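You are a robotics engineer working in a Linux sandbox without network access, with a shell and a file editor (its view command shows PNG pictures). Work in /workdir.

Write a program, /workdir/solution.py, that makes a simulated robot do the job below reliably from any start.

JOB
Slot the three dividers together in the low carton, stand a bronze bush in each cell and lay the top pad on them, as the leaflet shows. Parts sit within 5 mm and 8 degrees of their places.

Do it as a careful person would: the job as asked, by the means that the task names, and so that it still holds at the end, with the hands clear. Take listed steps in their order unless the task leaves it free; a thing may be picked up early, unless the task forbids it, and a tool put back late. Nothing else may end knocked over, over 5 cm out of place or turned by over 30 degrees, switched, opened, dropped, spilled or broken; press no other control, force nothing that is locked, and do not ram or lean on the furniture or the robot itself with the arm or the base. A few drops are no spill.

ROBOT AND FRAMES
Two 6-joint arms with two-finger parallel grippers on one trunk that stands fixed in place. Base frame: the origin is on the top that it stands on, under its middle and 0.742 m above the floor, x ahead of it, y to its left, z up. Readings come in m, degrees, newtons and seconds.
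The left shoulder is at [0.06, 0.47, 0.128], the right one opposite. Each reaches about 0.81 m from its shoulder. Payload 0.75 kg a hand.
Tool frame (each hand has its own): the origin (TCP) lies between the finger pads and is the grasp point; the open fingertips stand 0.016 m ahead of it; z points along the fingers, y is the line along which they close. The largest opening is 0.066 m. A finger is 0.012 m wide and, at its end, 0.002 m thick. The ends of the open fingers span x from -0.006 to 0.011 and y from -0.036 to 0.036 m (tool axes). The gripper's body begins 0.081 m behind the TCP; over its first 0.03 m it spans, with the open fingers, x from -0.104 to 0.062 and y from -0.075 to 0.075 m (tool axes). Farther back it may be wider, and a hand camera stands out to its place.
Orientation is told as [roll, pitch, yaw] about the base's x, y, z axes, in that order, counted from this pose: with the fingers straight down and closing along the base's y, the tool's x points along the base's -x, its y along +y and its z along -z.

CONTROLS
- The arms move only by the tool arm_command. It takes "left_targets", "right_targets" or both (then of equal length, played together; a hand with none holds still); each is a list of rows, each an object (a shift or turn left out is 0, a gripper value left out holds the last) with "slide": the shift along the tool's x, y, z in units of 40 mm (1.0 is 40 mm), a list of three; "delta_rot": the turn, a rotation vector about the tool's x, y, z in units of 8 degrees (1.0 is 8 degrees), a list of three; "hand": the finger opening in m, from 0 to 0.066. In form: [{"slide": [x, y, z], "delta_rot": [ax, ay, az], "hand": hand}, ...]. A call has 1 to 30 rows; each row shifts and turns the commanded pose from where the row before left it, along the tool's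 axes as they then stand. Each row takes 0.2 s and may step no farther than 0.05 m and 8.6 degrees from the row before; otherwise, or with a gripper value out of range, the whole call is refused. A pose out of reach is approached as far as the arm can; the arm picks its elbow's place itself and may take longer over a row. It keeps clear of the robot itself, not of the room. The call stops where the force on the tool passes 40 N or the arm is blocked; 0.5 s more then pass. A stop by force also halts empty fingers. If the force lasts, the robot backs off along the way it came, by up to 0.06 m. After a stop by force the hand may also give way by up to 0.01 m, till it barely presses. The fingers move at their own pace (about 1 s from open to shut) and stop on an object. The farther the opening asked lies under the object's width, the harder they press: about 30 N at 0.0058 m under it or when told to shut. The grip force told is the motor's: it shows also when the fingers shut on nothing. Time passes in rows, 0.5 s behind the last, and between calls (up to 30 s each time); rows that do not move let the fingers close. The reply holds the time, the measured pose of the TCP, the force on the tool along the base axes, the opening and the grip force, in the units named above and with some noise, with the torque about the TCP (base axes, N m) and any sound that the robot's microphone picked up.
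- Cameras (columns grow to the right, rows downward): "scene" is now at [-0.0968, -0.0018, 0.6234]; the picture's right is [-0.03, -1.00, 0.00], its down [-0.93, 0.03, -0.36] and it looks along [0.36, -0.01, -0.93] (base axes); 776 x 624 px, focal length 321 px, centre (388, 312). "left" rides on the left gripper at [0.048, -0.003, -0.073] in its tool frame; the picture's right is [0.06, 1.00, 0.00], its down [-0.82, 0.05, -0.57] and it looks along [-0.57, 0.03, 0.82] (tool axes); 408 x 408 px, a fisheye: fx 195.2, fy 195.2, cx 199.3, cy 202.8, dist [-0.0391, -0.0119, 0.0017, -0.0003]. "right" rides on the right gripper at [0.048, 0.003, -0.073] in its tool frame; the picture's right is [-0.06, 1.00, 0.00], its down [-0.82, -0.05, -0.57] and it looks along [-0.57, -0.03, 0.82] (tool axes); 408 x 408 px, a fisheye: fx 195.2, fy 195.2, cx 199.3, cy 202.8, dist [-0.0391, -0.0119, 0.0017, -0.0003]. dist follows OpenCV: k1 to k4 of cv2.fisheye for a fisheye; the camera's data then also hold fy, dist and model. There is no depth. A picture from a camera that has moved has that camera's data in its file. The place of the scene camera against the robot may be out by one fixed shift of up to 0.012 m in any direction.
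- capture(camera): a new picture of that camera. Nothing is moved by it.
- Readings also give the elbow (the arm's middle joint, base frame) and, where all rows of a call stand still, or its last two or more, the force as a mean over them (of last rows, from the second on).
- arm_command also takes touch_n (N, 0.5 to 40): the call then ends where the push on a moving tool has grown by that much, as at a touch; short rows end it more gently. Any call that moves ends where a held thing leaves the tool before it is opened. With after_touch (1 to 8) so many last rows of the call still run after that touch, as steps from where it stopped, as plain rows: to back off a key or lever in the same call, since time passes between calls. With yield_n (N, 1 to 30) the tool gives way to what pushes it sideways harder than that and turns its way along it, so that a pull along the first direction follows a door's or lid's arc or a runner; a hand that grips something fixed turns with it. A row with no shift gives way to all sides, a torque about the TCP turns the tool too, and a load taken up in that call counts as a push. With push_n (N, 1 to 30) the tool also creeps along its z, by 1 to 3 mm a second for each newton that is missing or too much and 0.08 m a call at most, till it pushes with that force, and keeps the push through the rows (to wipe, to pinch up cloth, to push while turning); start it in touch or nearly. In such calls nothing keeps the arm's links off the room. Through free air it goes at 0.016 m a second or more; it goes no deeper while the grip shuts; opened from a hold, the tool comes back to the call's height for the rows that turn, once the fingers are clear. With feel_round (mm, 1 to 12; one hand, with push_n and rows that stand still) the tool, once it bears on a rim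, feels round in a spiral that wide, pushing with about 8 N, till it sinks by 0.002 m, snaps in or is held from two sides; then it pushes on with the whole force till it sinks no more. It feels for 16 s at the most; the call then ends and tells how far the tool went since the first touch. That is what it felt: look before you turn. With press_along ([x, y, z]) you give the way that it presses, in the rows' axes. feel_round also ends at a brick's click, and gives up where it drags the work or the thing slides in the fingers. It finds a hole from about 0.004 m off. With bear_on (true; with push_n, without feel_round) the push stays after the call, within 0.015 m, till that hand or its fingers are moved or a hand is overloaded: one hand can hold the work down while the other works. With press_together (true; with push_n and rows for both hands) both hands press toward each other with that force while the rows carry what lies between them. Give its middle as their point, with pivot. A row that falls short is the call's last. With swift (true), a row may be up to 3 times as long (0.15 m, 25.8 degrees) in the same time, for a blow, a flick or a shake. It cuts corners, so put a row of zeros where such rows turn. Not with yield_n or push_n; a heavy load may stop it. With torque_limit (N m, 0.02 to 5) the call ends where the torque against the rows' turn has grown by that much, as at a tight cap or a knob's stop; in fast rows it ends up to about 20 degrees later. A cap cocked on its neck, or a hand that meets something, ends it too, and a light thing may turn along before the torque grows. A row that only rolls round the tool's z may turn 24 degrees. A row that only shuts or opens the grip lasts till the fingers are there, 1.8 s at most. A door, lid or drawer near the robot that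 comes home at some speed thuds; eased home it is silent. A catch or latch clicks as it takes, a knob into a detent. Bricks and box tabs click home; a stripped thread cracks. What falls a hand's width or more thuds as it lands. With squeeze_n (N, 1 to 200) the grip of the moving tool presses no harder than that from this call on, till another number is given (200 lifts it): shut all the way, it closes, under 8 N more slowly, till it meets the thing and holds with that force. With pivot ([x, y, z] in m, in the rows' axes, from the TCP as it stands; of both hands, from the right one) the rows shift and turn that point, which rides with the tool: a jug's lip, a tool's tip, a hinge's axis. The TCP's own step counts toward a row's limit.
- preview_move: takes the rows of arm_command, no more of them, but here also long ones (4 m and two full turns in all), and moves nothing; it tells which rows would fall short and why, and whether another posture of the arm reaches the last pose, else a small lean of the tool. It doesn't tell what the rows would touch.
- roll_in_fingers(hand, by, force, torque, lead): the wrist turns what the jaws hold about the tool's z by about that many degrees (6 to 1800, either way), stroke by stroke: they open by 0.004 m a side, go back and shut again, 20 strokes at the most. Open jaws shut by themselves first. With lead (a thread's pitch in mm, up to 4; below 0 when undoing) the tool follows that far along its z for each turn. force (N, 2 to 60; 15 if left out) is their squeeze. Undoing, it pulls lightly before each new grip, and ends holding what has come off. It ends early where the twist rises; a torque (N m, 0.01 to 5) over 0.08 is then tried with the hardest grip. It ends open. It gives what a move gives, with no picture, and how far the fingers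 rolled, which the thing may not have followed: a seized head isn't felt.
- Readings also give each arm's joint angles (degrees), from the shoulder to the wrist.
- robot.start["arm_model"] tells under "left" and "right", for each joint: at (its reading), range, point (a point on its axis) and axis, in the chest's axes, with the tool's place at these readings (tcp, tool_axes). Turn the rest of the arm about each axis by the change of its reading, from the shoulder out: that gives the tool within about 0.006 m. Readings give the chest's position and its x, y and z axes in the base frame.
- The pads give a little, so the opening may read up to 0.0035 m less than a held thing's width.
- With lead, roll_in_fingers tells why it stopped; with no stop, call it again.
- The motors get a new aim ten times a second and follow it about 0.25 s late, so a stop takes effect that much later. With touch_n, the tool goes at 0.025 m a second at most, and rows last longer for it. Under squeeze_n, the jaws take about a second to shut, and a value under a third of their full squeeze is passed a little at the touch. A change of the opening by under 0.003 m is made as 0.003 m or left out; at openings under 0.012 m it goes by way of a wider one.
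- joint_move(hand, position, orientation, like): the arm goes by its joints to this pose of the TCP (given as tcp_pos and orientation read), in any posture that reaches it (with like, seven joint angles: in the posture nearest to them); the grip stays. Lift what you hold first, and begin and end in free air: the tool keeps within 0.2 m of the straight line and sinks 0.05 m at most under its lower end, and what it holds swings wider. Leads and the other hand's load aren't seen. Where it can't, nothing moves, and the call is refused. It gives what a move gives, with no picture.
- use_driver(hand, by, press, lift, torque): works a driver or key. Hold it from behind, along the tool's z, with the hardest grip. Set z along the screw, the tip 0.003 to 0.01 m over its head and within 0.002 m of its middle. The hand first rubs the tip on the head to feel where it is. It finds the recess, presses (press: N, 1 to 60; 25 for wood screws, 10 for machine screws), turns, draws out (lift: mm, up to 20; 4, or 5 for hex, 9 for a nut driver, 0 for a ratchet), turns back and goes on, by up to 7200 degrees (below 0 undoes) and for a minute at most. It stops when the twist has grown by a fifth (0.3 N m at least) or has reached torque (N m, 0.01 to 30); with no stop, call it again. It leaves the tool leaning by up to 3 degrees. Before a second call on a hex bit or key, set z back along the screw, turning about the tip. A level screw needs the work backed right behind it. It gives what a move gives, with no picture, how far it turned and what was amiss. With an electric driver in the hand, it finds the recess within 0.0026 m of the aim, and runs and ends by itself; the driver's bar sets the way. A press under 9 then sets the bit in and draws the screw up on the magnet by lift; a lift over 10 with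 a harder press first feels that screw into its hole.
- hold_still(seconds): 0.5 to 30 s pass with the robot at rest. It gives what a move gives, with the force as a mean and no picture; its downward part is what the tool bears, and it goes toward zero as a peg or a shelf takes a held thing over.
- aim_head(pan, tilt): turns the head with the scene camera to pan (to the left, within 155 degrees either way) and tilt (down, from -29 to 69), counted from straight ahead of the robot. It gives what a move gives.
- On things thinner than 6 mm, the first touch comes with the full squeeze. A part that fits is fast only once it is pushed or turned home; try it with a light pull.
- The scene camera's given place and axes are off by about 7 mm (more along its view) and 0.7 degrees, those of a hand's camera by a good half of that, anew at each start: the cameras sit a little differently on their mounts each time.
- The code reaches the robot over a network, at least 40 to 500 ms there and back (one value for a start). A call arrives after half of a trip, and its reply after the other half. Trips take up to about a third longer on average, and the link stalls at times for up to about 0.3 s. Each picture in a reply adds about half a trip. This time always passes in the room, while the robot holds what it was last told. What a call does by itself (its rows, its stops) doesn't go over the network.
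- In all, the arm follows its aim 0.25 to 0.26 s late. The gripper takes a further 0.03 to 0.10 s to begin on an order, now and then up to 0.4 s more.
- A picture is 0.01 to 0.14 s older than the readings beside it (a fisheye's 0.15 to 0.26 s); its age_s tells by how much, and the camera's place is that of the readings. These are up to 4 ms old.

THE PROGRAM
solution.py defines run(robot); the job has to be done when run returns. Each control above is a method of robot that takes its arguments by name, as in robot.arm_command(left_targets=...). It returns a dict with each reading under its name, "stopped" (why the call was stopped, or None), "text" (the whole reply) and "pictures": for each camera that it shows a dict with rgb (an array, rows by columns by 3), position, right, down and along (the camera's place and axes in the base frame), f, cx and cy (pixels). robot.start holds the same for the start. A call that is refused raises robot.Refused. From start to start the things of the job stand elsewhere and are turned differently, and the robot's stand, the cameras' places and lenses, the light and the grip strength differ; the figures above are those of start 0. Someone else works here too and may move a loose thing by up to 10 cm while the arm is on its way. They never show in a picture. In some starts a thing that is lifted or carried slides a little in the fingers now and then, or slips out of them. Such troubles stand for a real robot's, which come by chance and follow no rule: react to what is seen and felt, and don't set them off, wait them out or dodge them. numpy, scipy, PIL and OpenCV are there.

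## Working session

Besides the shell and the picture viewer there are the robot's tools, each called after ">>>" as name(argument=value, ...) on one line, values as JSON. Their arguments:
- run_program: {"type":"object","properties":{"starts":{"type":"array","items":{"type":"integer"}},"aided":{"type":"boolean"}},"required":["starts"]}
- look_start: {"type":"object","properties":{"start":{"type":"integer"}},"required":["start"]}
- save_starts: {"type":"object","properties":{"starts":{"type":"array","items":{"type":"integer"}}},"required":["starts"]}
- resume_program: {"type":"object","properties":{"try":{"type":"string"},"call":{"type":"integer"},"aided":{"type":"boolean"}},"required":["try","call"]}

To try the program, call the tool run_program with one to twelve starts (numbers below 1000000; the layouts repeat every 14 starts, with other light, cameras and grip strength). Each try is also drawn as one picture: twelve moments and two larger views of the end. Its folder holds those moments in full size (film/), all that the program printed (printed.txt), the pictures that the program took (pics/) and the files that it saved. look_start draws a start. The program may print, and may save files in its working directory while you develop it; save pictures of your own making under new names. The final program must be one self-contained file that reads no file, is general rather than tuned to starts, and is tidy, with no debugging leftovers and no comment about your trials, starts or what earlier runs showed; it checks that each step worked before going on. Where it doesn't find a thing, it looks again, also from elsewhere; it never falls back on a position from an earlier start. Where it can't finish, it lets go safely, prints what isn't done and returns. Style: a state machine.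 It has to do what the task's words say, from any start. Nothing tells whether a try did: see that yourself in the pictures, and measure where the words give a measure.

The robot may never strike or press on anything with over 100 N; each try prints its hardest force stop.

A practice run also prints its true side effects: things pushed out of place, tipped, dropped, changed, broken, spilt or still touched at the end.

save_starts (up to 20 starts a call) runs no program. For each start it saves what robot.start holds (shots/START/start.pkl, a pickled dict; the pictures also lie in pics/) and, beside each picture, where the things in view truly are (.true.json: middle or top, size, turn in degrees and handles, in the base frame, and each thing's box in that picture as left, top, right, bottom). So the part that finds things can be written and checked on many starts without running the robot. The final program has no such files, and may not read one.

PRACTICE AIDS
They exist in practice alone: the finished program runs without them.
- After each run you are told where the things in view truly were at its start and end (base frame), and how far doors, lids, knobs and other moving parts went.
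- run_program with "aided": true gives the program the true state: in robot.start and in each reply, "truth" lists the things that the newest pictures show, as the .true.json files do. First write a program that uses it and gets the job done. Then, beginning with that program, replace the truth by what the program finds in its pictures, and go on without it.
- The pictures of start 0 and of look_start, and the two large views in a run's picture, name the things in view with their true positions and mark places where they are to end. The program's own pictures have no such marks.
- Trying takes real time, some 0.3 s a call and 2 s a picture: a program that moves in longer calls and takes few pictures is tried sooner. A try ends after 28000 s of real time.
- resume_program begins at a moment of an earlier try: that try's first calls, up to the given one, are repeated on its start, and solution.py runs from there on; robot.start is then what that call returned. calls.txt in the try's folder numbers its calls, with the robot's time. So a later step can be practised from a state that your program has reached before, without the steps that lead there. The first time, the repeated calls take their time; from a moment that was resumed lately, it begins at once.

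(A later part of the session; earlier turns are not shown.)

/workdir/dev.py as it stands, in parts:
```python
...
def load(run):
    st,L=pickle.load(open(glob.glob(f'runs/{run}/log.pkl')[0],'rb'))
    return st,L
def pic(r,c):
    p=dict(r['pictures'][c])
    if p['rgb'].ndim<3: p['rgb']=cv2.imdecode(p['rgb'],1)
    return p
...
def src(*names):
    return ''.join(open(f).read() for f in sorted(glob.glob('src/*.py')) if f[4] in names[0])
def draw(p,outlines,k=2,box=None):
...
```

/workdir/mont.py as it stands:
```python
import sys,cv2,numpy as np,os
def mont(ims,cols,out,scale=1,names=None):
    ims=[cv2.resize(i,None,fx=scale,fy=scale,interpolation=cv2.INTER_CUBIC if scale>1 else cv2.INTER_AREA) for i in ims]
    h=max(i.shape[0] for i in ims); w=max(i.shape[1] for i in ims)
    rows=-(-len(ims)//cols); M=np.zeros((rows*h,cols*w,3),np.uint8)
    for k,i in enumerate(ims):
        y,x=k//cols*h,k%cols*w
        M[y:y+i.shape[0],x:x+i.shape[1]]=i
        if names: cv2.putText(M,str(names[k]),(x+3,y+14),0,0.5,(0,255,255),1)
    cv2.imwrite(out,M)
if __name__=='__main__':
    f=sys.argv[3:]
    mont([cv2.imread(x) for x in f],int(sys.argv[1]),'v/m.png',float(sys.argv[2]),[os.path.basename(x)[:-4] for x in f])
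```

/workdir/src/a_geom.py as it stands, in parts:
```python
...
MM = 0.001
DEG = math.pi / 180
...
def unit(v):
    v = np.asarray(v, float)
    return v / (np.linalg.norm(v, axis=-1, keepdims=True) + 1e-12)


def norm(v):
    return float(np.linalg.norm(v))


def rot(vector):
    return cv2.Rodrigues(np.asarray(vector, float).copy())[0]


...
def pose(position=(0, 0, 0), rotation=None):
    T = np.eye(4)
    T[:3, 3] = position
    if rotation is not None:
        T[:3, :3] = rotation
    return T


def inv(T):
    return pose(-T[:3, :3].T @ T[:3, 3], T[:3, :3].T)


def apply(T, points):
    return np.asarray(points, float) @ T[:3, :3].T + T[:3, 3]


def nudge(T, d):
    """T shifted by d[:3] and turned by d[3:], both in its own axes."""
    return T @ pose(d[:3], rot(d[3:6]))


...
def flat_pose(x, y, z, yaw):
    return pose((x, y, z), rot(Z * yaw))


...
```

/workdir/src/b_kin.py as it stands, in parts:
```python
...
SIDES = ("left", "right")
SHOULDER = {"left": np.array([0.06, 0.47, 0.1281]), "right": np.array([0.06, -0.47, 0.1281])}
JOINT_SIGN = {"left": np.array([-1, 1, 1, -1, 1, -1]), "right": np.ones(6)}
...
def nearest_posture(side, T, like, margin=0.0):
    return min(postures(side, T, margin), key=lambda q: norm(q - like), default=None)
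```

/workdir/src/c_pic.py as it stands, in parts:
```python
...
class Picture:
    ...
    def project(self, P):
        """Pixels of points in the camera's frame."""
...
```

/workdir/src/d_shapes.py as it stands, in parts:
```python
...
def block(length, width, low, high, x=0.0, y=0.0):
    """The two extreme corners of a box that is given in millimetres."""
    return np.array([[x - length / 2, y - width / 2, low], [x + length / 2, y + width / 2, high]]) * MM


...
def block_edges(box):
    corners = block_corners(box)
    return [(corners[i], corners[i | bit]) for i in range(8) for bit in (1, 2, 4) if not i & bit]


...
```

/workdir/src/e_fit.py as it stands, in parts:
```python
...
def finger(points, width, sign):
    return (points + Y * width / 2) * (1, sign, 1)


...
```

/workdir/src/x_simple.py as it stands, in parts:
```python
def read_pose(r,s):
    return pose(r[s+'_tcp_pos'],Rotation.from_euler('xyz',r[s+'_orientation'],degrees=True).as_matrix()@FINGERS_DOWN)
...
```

>>> run_program(starts=[1], aided=true)

```text
start 1: the program ran to its end; ended at 294 s after 163 calls; force stops 0; side effects: none; picture: runs/005_start1/film.png
truly, at the start (base frame, m): long divider middle [0.228, -0.104, 0.027], turned 100.0 degrees; short divider middle [0.188, -0.111, 0.027], turned 100.0 degrees; short divider middle [0.149, -0.117, 0.027], turned 100.0 degrees; bronze bush middle [0.301, -0.096, 0.006], turned 38.0 degrees; bronze bush middle [0.339, 0.18, 0.006], turned 105.0 degrees; bronze bush middle [0.011, 0.305, 0.006], turned -54.0 degrees; bronze bush middle [0.317, 0.024, 0.006], turned -33.0 degrees; bronze bush middle [0.254, 0.337, 0.006], turned -82.0 degrees; bronze bush middle [0.079, 0.199, 0.006], turned -160.0 degrees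; top pad middle [0.218, 0.2, 0.004], turned 23.0 degrees; divider holder middle [0.188, -0.111, 0.003], turned 100.0 degrees; low carton middle [0.187, 0.061, 0.023], turned 92.0 degrees
truly, at the end (base frame, m): long divider middle [0.228, -0.104, 0.027], turned 100.0 degrees; short divider middle [0.188, -0.111, 0.027], turned 100.0 degrees; short divider middle [0.149, -0.117, 0.027], turned 100.0 degrees; bronze bush middle [0.301, -0.096, 0.006], turned 38.0 degrees; bronze bush middle [0.339, 0.18, 0.006], turned 105.0 degrees; bronze bush middle [0.011, 0.305, 0.006], turned -54.0 degrees; bronze bush middle [0.317, 0.024, 0.006], turned -33.0 degrees; bronze bush middle [0.254, 0.337, 0.006], turned -82.0 degrees; bronze bush middle [0.079, 0.199, 0.006], turned -160.0 degrees; top pad middle [0.218, 0.2, 0.004], turned 23.0 degrees; low carton middle [0.187, 0.061, 0.023], turned 92.0 degrees; divider holder middle [0.188, -0.111, 0.003], turned 100.0 degrees; leaflet middle [-0.164, 0.058, 0.124], turned 93.0 degrees
.5 0.8 -0.4|0.2] [-1.8 1.4 -0.5|0.5] [-1.6 1.0 -0.5|0.5] [-0.4 0.8 -0.5|0.4] [0.9 1.0 -1.4|0.4]
   down [0.8 0.4 -0.8|0.4] [0.9 0.8 1.3|0.4] [1.1 0.5 1.6|0.5] [1.1 0.3 1.8|0.5] [0.9 0.4 3.6|0.7] [0.8 0.8 4.9|0.9] [1.1 0.9 5.2|0.9] [1.0 0.7 5.9|1.0]
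iter [0.7 -2.3 -0.2|0.6] [-0.2 -0.7 -0.7|0.2] [0.1 -0.4 -0.6|0.1] [-0.1 0.6 0.5|0.1] [-0.6 0.8 0.5|0.3] [-0.5 1.1 0.5|0.2] [-0.4 2.3 -2.3|0.4] [-0.2 1.2 -3.1|0.2]
   down [-0.5 1.0 -2.1|0.2] [-0.2 1.4 0.3|0.3] [-0.6 0.6 -1.5|0.2] [-0.4 0.7 0.3|0.4] [-0.0 0.5 1.3|0.5] [-0.3 0.8 3.5|0.6] [-0.2 0.2 4.8|0.7] [-0.3 0.5 4.3|0.6]
dith [1.8 -3.1 -0.9|0.8] [0.0 -1.2 -5.5|0.7] [-0.8 1.8 -1.6|0.2] [0.9 -1.0 -1.6|0.5] [-1.2 0.1 -1.7|0.1] [-0.8 -0.4 -0.5|0.1] [1.2 -1.0 0.8|0.3] [0.6 2.4 1.0|0.5]
   down [0.3 2.7 2.8|0.7] [0.7 3.3 5.0|1.0] [0.7 4.0 6.7|1.2] [0.9 3.4 7.1|1.2] [0.8 3.1 8.1|1.3] [1.0 3.4 9.1|1.5] [0.9 3.5 10.1|1.6] [1.0 3.9 10.2|1.7]
dith [-1.0 -1.6 -3.5|0.6] [-0.3 1.2 -7.1|0.5] [0.4 -0.5 -2.3|0.3] [-1.7 -0.7 -0.9|0.3] [-0.2 0.6 0.4|0.3] [-0.2 -0.5 -0.6|0.2] [1.2 0.1 2.7|0.3] [-1.0 0.7 -0.9|0.1]
   down [-0.8 1.2 1.8|0.2] [-0.8 1.4 3.4|0.5] [-0.5 1.6 5.9|0.6] [-0.4 1.7 7.3|0.9] [-0.6 1.3 7.6|1.0] [-0.4 1.5 8.3|1.1] [-0.3 2.0 7.4|0.9] [-0.2 1.9 7.8|1.1]
dith [-0.6 -2.7 -5.0|0.8] [-0.6 -0.6 -7.3|0.5] [0.2 1.9 -1.9|0.2] [0.2 -1.0 -1.4|0.5] [-0.8 0.9 -0.5|0.1] [-0.7 -0.4 -0.0|0.2] [0.4 -0.5 -0.2|0.1] [-0.2 -0.3 0.3|0.2]
   down [-0.1 1.1 3.1|0.5] [0.2 1.4 5.0|0.8] [0.2 1.9 6.6|0.8] [0.1 1.4 7.5|0.9] [0.3 1.3 8.3|1.1] [0.1 1.1 9.7|1.2] [0.2 1.5 10.3|1.3] [0.1 1.2 10.1|1.3]
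dith2 [-1.9 -2.1 -4.0|0.6] [-1.7 -1.0 -9.4|0.9] [0.1 2.2 -0.2|0.4] [-0.1 0.8 1.8|0.2] [0.4 -0.6 -0.7|0.1] [1.2 -0.3 -1.1|0.2] [-0.5 -2.2 -0.7|0.5] [-0.7 0.7 2.5|0.3]
   down [-0.4 1.9 4.2|0.8] [-0.1 2.4 6.2|0.9] [-0.3 2.0 5.7|0.9] [-0.2 2.5 7.1|1.1] [0.1 2.6 8.6|1.2] [-0.1 2.8 7.8|1.2] [-0.0 2.2 6.9|1.2] [-0.0 2.0 6.9|1.2]
dith2 [0.0 -1.1 -6.0|0.6] [0.1 0.7 -9.4|0.6] [-0.6 -0.3 -1.8|0.1] [-0.4 0.8 1.1|0.3] [1.0 -0.3 0.1|0.4] [-1.3 1.6 1.9|0.3] [-0.2 0.2 1.1|0.3] [-0.2 -1.6 -4.9|0.7]
   down [0.3 -0.7 -2.8|0.4] [0.6 0.0 -1.6|0.2] [0.3 0.2 0.4|0.2] [0.3 -0.3 -0.5|0.2] [0.4 -0.1 1.2|0.3] [0.5 -0.2 2.9|0.5] [0.4 -0.2 3.9|0.6] [0.4 0.0 5.0|0.8]
dith2 [-0.8 0.9 -6.5|0.5] [-0.5 2.4 -8.3|0.6] [0.2 -0.3 -5.1|0.2] [0.2 -0.1 2.0|0.1] [-1.0 -1.6 -0.8|0.3] [-0.1 0.1 0.0|0.1] [0.0 0.2 0.4|0.2] [0.0 -0.4 2.9|0.2]
   down [0.6 1.7 6.5|0.6] [0.4 1.8 7.3|0.8] [0.3 1.5 7.0|0.8] [0.7 1.2 8.1|0.8] [0.7 1.2 7.4|0.8] [0.6 1.6 7.3|0.9] [0.6 1.3 8.5|0.9] [0.9 1.6 7.5|0.9]
```

```bash
cd /workdir; head -5 runs/005_start1/printed.txt; cat > t10.py <<'E'
from dev import *
exec(src('ab')+open('src/x_simple.py').read())
st,L=load('005_start1'); sd='right'
cmd=read_pose(st,sd); QC=[];Q=[]
for n,kw,r in L:
    if n=='arm_command' and sd+'_targets' in kw:
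        for row in kw[sd+'_targets']: cmd=nudge(cmd,np.r_[np.array(row['slide'])*.04,np.array(row.get('delta_rot',[0,0,0]))*8*DEG])
    else: continue
    q=np.delete(r[sd+'_joint angles'],2)*DEG*JOINT_SIGN[sd]; q=(q+nearest_posture(sd,read_pose(r,sd),q))/2; QC.append(nearest_posture(sd,cmd,q)/DEG);Q.append(q/DEG)
Q=np.array(Q);QC=np.array(QC)
im=np.full((900,1500,3),255,np.uint8)
for j in range(6):
    for b,(k0,k1) in enumerate([(10,26),(27,43),(44,60)]):
        for A_,c in((QC-QC[k0],(255,0,0)),(Q-QC[k0],(0,0,255)),(Q-QC,(0,160,0))):
            p=np.c_[b*500+np.arange(k1-k0)*30+10,j*150+75-np.clip(A_[k0:k1,j],-1.9,1.9)*38].astype(np.int32); cv2.polylines(im,[p],False,c,1)
            for u in p: cv2.circle(im,tuple(u),2,c,-1)
    for v in(-1,0,1): cv2.line(im,(0,j*150+75+38*v),(1500,j*150+75+38*v),(200,200,200) if v else (90,90,90))
cv2.imwrite('v/m.png',im)
E
python3 t10.py
```

```text
hold [1.4 -0.8 1.0|0.9] [1.5 -0.8 1.0|0.9] [1.5 -0.8 1.0|0.9] [1.5 -0.8 1.0|0.9] [1.5 -0.8 1.0|0.9] [1.5 -0.8 1.0|0.9] [1.5 -0.8 1.0|0.9] [1.5 -0.8 1.0|0.9]
iter [1.8 -2.8 0.6|0.5] [0.9 -1.5 1.0|0.3] [-0.2 -0.4 0.1|0.2] [-0.3 1.7 0.3|0.5] [-0.8 -0.1 -0.7|0.3] [-0.8 -0.1 -0.7|0.3] [-1.0 1.0 -0.7|0.1] [-0.6 1.0 -0.7|0.1]
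   down [0.2 2.3 2.2|0.6] [0.2 2.5 3.7|0.7] [0.1 1.6 4.4|0.7] [0.1 1.8 5.5|0.8] [0.1 2.2 5.5|0.9] [0.3 2.6 6.7|0.9] [0.3 2.5 5.6|0.9] [0.6 2.6 5.6|0.8]
iter [0.8 -3.2 -0.6|0.6] [0.7 -0.9 0.5|0.3] [-0.6 0.6 -0.3|0.2] [-0.5 0.8 -0.4|0.2] [-1.8 1.4 -0.5|0.5] [-1.6 1.0 -0.5|0.5] [-0.4 0.8 -0.5|0.4] [0.9 1.0 -1.4|0.4]
   down [0.8 0.4 -0.8|0.4] [0.9 0.8 1.3|0.4] [1.1 0.5 1.6|0.5] [1.1 0.3 1.8|0.5] [0.9 0.4 3.6|0.7] [0.8 0.8 4.9|0.9] [1.1 0.9 5.2|0.9] [1.0 0.7 5.9|1.0]
```

View /workdir/v/m.png

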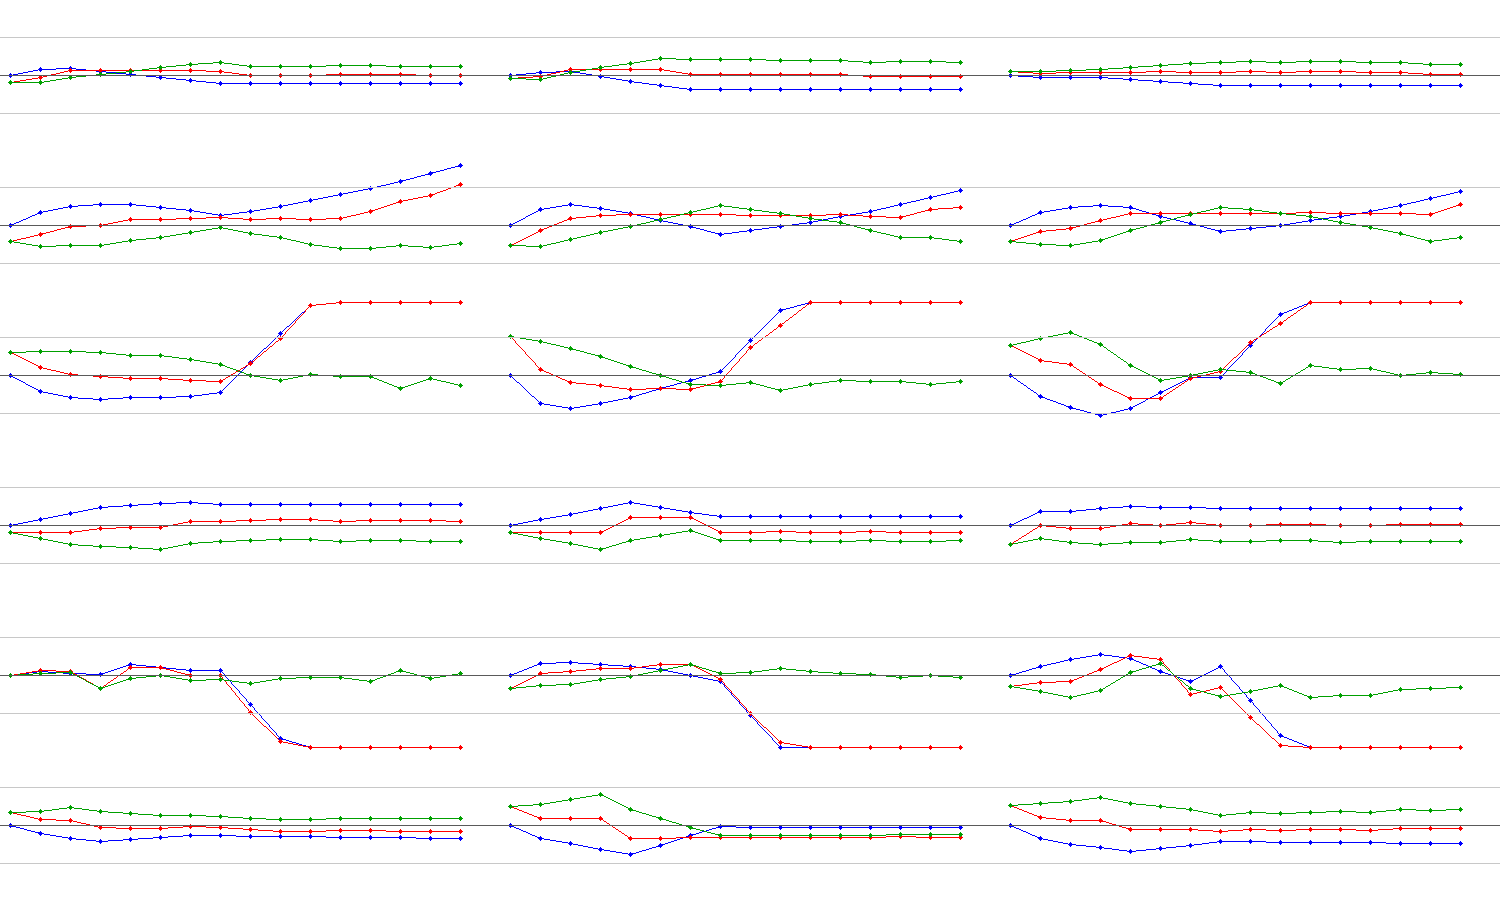

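```bash
cd /workdir
cat > src/f_clear.py <<'E'

# --------------------------------------------------------------------------
# Clearance between an arm (as balls) and its surroundings (as boxes)
# --------------------------------------------------------------------------


def balls(start, end, count):
    """Balls (x, y, z, radius) along a line that is given in millimetres."""
    return np.linspace(start, end, count) * MM


FINGER_BALLS = np.vstack([balls((7.5, 1, 15, 1.7), (12, 8, -10, 6), 6), balls((1, 1, 15, 1.7), (-5, 8, -10, 6), 6),
                          balls((9, 13, -22, 9), (8, 20, -68, 16), 4), balls((-6, 13, -22, 9), (-14, 20, -68, 16), 4)])
HAND_BALLS = np.vstack([balls((14, -58, -97, 18), (14, 58, -97, 18), 7), balls((-14, -58, -97, 18), (-14, 58, -97, 18), 7),
                        balls((49, 0, -75, 16), (35, 0, -98, 15), 3), balls((-42, 0, -115, 24), (-82, 0, -112, 30), 3),
                        balls((0, 0, -130, 36), (0, 0, -200, 36), 4)])
MAST_LEAN = pose((0, 0, 0.05), rot(-Y * 15 * DEG))
ROBOT_BOXES = ([(block(100, 42, -20, 70), flat_pose(0, 0, 0, k * math.pi / 4)) for k in range(4)]
               + [(block(60, 56, 0, 620), MAST_LEAN)]
               + [(box, flat_pose(*SHOULDER[side][:2], 0, k * math.pi / 4)) for side in SIDES for k in range(4)
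                  for box in (block(186, 77, -20, 12), block(120, 50, 0, 85))]
               + [(block(140, 96, -20, 75, x=-115), pose(SHOULDER[side] * (1, 1, 0))) for side in SIDES])


def hand_balls(T, width):
    fingers = [np.c_[finger(FINGER_BALLS[:, :3], width, sign), FINGER_BALLS[:, 3]] for sign in (-1, 1)]
    every = np.vstack(fingers + [HAND_BALLS])
    return np.c_[apply(T, every[:, :3]), every[:, 3]]


def link_balls(start, end, radius):
    return np.c_[np.linspace(start, end, 8), np.full(8, radius)]


def gaps(spheres, boxes):
    """The gap between each ball and the nearest of the boxes [(corners, pose)]."""
    corners, poses = np.array([box for box, _ in boxes]), np.array([T for _, T in boxes])
    local = (spheres[None, :, :3] - poses[:, None, :3, 3]) @ poses[:, :3, :3]
    beyond = np.maximum(corners[:, None, 0] - local, local - corners[:, None, 1])
    distance = np.linalg.norm(np.maximum(beyond, 0), axis=-1) + np.minimum(beyond.max(-1), 0)
    return distance.min(0) - spheres[:, 3]

E
cat > t11.py <<'E'
from dev import *
exec(src('abcdef')+open('src/x_simple.py').read())
def boxes(im,p,C,B,k,o=(0,0)):
    for b,T in B:
        for e in block_edges(b):
            P=apply(inv(C)@T,np.linspace(*e,10)); P=P[unit(P)[:,2]>.3]
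            if len(P)>1: cv2.polylines(im,[((p.project(P)-o)*k).astype(np.int32)],False,(0,255,0),1)
ims=[]
st,L=load('004_start1'); out=pickle.load(open('cal2.pkl','rb'))
sc=[(Picture(pic(r,'scene')),L[i-1][2]) for i,(n,k,r) in enumerate(L) if n=='capture' and k['camera']=='scene']
def hand(p,r,sd):
    T=read_pose(r,sd); B=hand_balls(T,r[sd+'_grip_width']); P=apply(inv(p.told_pose),B[:,:3]); uv=p.project(P); c=np.maximum(uv.mean(0).astype(int)-100,0)
    im=draw(p,[],3,(*c,*(c+200)))
    for u,q,b in zip(uv,P,B): cv2.circle(im,tuple(((u-c)*3).astype(int)),int(3*b[3]/q[2]*p.focal[0]),(0,255,0),1)
    return im
ims.append(hand(*sc[1],'left'))
st2,L2=pickle.load(open('runs/003_start2/log.pkl','rb'))
i=[i for i,e in enumerate(L2) if e[:2]==('cap','scene')][1]
ims.append(hand(Picture(L2[i][2]['pictures']['scene']),L2[i-2][4],'left'))
p=sc[0][0]; im=draw(p,[],1.5,(100,150,500,550)); boxes(im,p,p.told_pose,ROBOT_BOXES,1.5,(100,150)); ims.append(im)
for s,sd,k in[(6,'right',10),(6,'left',10),(6,'left',7)]:
    st,L=load(f'004_start{s}')
    p=Picture([pic(r,sd) for i,(n,kw,r) in enumerate(L) if n=='capture' and kw['camera']==sd][6+k]); o=[o for o in out if o[:3]==(s,sd,k)][0]
    im=draw(p,[],1.47); boxes(im,p,o[8]@inv(o[5]),ROBOT_BOXES,1.47); ims.append(im)
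mont(ims,3,'v/m.png')
E
python3 t11.py
```

```text
(no output)
```

View /workdir/v/m.png

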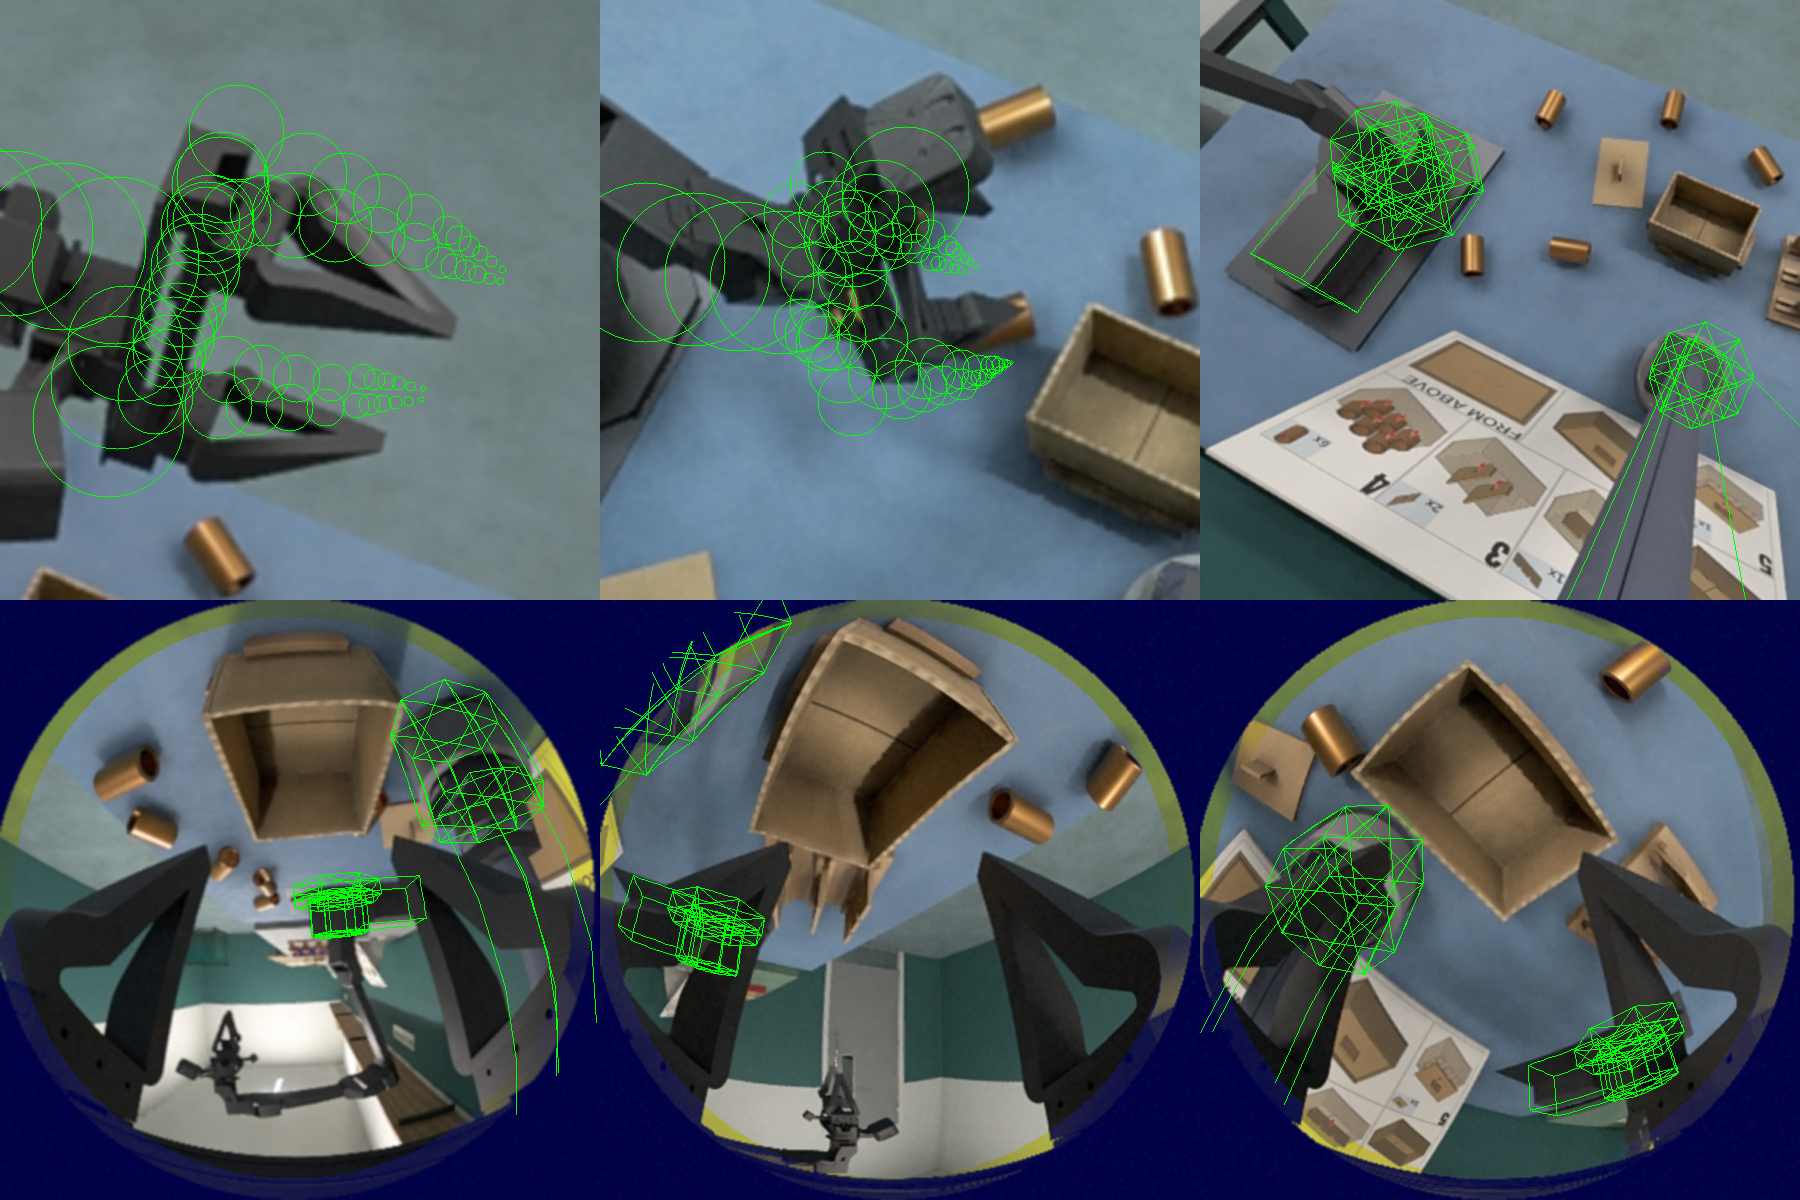

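```bash
cd /workdir && ls -la . src runs && cat dev.py && cat mont.py
```

```text
.:
total 76612
drwxr-xr-x  8 agent agent     4096 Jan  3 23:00 .
drwxr-xr-x 22 root  root      4096 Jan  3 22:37 ..
-rw-r--r--  1 agent agent   186862 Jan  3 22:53 cal.pkl
-rw-r--r--  1 agent agent   186896 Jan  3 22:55 cal2.pkl
-rw-r--r--  1 agent agent     2468 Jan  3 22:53 dev.py
-rw-r--r--  1 agent agent     1400 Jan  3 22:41 ex1.py
-rw-r--r--  1 agent agent 77936818 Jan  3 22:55 hv.pkl
-rw-r--r--  1 agent agent    15888 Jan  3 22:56 hv2.pkl
-rw-r--r--  1 agent agent      700 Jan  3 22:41 mont.py
-rw-r--r--  1 agent agent     6441 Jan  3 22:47 mounts.pkl
drwxr-xr-x  2 agent agent     4096 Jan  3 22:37 pics
drwxr-xr-x  8 agent agent     4096 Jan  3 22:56 runs
drwxr-xr-x 21 agent agent     4096 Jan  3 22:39 shots
-rw-r--r--  1 agent agent     8684 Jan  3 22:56 solution.py
drwxr-xr-x  2 agent agent     4096 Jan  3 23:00 src
drwxr-xr-x  3 agent agent     4096 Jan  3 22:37 start0
-rw-r--r--  1 agent agent      781 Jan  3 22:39 survey.py
-rw-r--r--  1 agent agent     1020 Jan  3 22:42 t1.py
-rw-r--r--  1 agent agent     1076 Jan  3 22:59 t10.py
-rw-r--r--  1 agent agent     1517 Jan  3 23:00 t11.py
-rw-r--r--  1 agent agent     3670 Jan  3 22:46 t2.py
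-rw-r--r--  1 agent agent     1013 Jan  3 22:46 t3.py
-rw-r--r--  1 agent agent     1834 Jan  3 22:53 t4.py
-rw-r--r--  1 agent agent      654 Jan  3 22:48 t5.py
-rw-r--r--  1 agent agent     1416 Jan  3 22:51 t6.py
-rw-r--r--  1 agent agent     2350 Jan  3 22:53 t7.py
-rw-r--r--  1 agent agent     1219 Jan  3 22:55 t8.py
-rw-r--r--  1 agent agent     1861 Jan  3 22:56 t9.py
drwxr-xr-x  2 agent agent     4096 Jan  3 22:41 v

runs:
total 32
drwxr-xr-x 8 agent agent 4096 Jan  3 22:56 .
drwxr-xr-x 8 agent agent 4096 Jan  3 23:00 ..
drwxr-xr-x 3 agent agent 4096 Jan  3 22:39 002_start1
drwxr-xr-x 4 agent agent 4096 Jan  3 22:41 003_start2
drwxr-xr-x 4 agent agent 4096 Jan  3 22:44 004_start1
drwxr-xr-x 4 agent agent 4096 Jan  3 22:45 004_start4
drwxr-xr-x 4 agent agent 4096 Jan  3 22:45 004_start6
drwxr-xr-x 4 agent agent 4096 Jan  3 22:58 005_start1

src:
total 64
drwxr-xr-x 2 agent agent  4096 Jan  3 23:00 .
drwxr-xr-x 8 agent agent  4096 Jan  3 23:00 ..
-rw-r--r-- 1 agent agent  1886 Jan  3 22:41 a_geom.py
-rw-r--r-- 1 agent agent  2821 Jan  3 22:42 b_kin.py
-rw-r--r-- 1 agent agent  5225 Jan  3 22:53 c_pic.py
-rw-r--r-- 1 agent agent  5862 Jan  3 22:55 d_shapes.py
-rw-r--r-- 1 agent agent 10973 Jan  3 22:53 e_fit.py
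-rw-r--r-- 1 agent agent  2269 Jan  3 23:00 f_clear.py
-rw-r--r-- 1 agent agent  1901 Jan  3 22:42 x_cal.py
-rw-r--r-- 1 agent agent  1637 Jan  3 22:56 x_pos.py
-rw-r--r-- 1 agent agent  1403 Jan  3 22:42 x_simple.py
-rw-r--r-- 1 agent agent   937 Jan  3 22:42 z_dev.py
import pickle,cv2,numpy as np,glob,json
from mont import mont
np.set_printoptions(precision=2,suppress=True,linewidth=200)
def load(run):
    st,L=pickle.load(open(glob.glob(f'runs/{run}/log.pkl')[0],'rb'))
    return st,L
def pic(r,c):
    p=dict(r['pictures'][c])
    if p['rgb'].ndim<3: p['rgb']=cv2.imdecode(p['rgb'],1)
    return p
def shot(s):
    d=pickle.load(open(f'shots/{s}/start.pkl','rb')); d['truth']=json.load(open(f'shots/{s}/pics/000_scene.true.json'))['things']; return d
def src(*names):
    return ''.join(open(f).read() for f in sorted(glob.glob('src/*.py')) if f[4] in names[0])
def draw(p,outlines,k=2,box=None):
    im=(255*(p.rgb[...,::-1].clip(0,255)/255)**0.8).astype(np.uint8); im[p.usable==0,0]=70
    x0,y0,x1,y1=box or (0,0,im.shape[1],im.shape[0])
    im=cv2.resize(im[y0:y1,x0:x1],None,fx=k,fy=k,interpolation=cv2.INTER_CUBIC)
    for o,c in zip(outlines,[(0,255,0),(0,0,255),(255,255,0),(255,0,255)]*9):
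        for u in (o.uv if hasattr(o,'uv') else o):
            x,y=((u-[x0,y0]+.5)*k-.5).round().astype(int)
            if 0<=x<im.shape[1] and 0<=y<im.shape[0]: cv2.circle(im,(x,y),1,c,-1)
    return im
def dims(G,shape,views,fix=(),free=True,reach=3):
    """least-squares corrections of the shape's coordinates"""
    rows=[];keys={}
    for p,T,oth in views:
        o=G['Outline'](p,shape,T,oth,T[:3,2])
        if len(o.uv)<5: continue
        idx=[np.argmin(((shape.points-q)**2).sum(1)) for q in o.points]; tg=shape.tangents[idx]
        miss,tr=G['assign'](*o.steps(p,reach),np.zeros(len(idx)),reach/3)
        sl=p.slope(G['apply'](T,o.points),o.normals)@T[:3,:3]; J=np.c_[sl,np.cross(o.points,sl)]; D=np.zeros((len(idx),80))
        for i,(q,t) in enumerate(zip(o.points,tg)):
            if abs(t).max()<.999: continue
            for a in range(3):
                if abs(t[a])<.1:
                    k=keys.setdefault((a,round(abs(q[a])*1000,2)),len(keys)); D[i,k]=sl[i,a]*(np.sign(q[a]) if a<2 else 1)*1e-3
        w=np.sqrt(tr*o.share); J=J*w[:,None];D=D*w[:,None];m=miss*w
        if free:
            Q=np.linalg.qr(J)[0]; D=D-Q@(Q.T@D); m=m-Q@(Q.T@m)
        rows.append((D,m))
    D=np.vstack([r[0] for r in rows]);m=np.concatenate([r[1] for r in rows]);H=D.T@D+np.eye(80)*.5
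    for k in fix: H[keys[k],keys[k]]+=1e8
    x=np.linalg.solve(H,D.T@m);sg=np.sqrt(np.diag(np.linalg.inv(H)))
    print('rms',m.std(),'; '.join(f"{'xyz'[k[0]]}{k[1]}->{k[1]+x[i]:.2f}({sg[i]:.2f})" for k,i in sorted(keys.items())))
import sys,cv2,numpy as np,os
def mont(ims,cols,out,scale=1,names=None):
    ims=[cv2.resize(i,None,fx=scale,fy=scale,interpolation=cv2.INTER_CUBIC if scale>1 else cv2.INTER_AREA) for i in ims]
    h=max(i.shape[0] for i in ims); w=max(i.shape[1] for i in ims)
    rows=-(-len(ims)//cols); M=np.zeros((rows*h,cols*w,3),np.uint8)
    for k,i in enumerate(ims):
        y,x=k//cols*h,k%cols*w
        M[y:y+i.shape[0],x:x+i.shape[1]]=i
        if names: cv2.putText(M,str(names[k]),(x+3,y+14),0,0.5,(0,255,255),1)
    cv2.imwrite(out,M)
if __name__=='__main__':
    f=sys.argv[3:]
    mont([cv2.imread(x) for x in f],int(sys.argv[1]),'v/m.png',float(sys.argv[2]),[os.path.basename(x)[:-4] for x in f])
```

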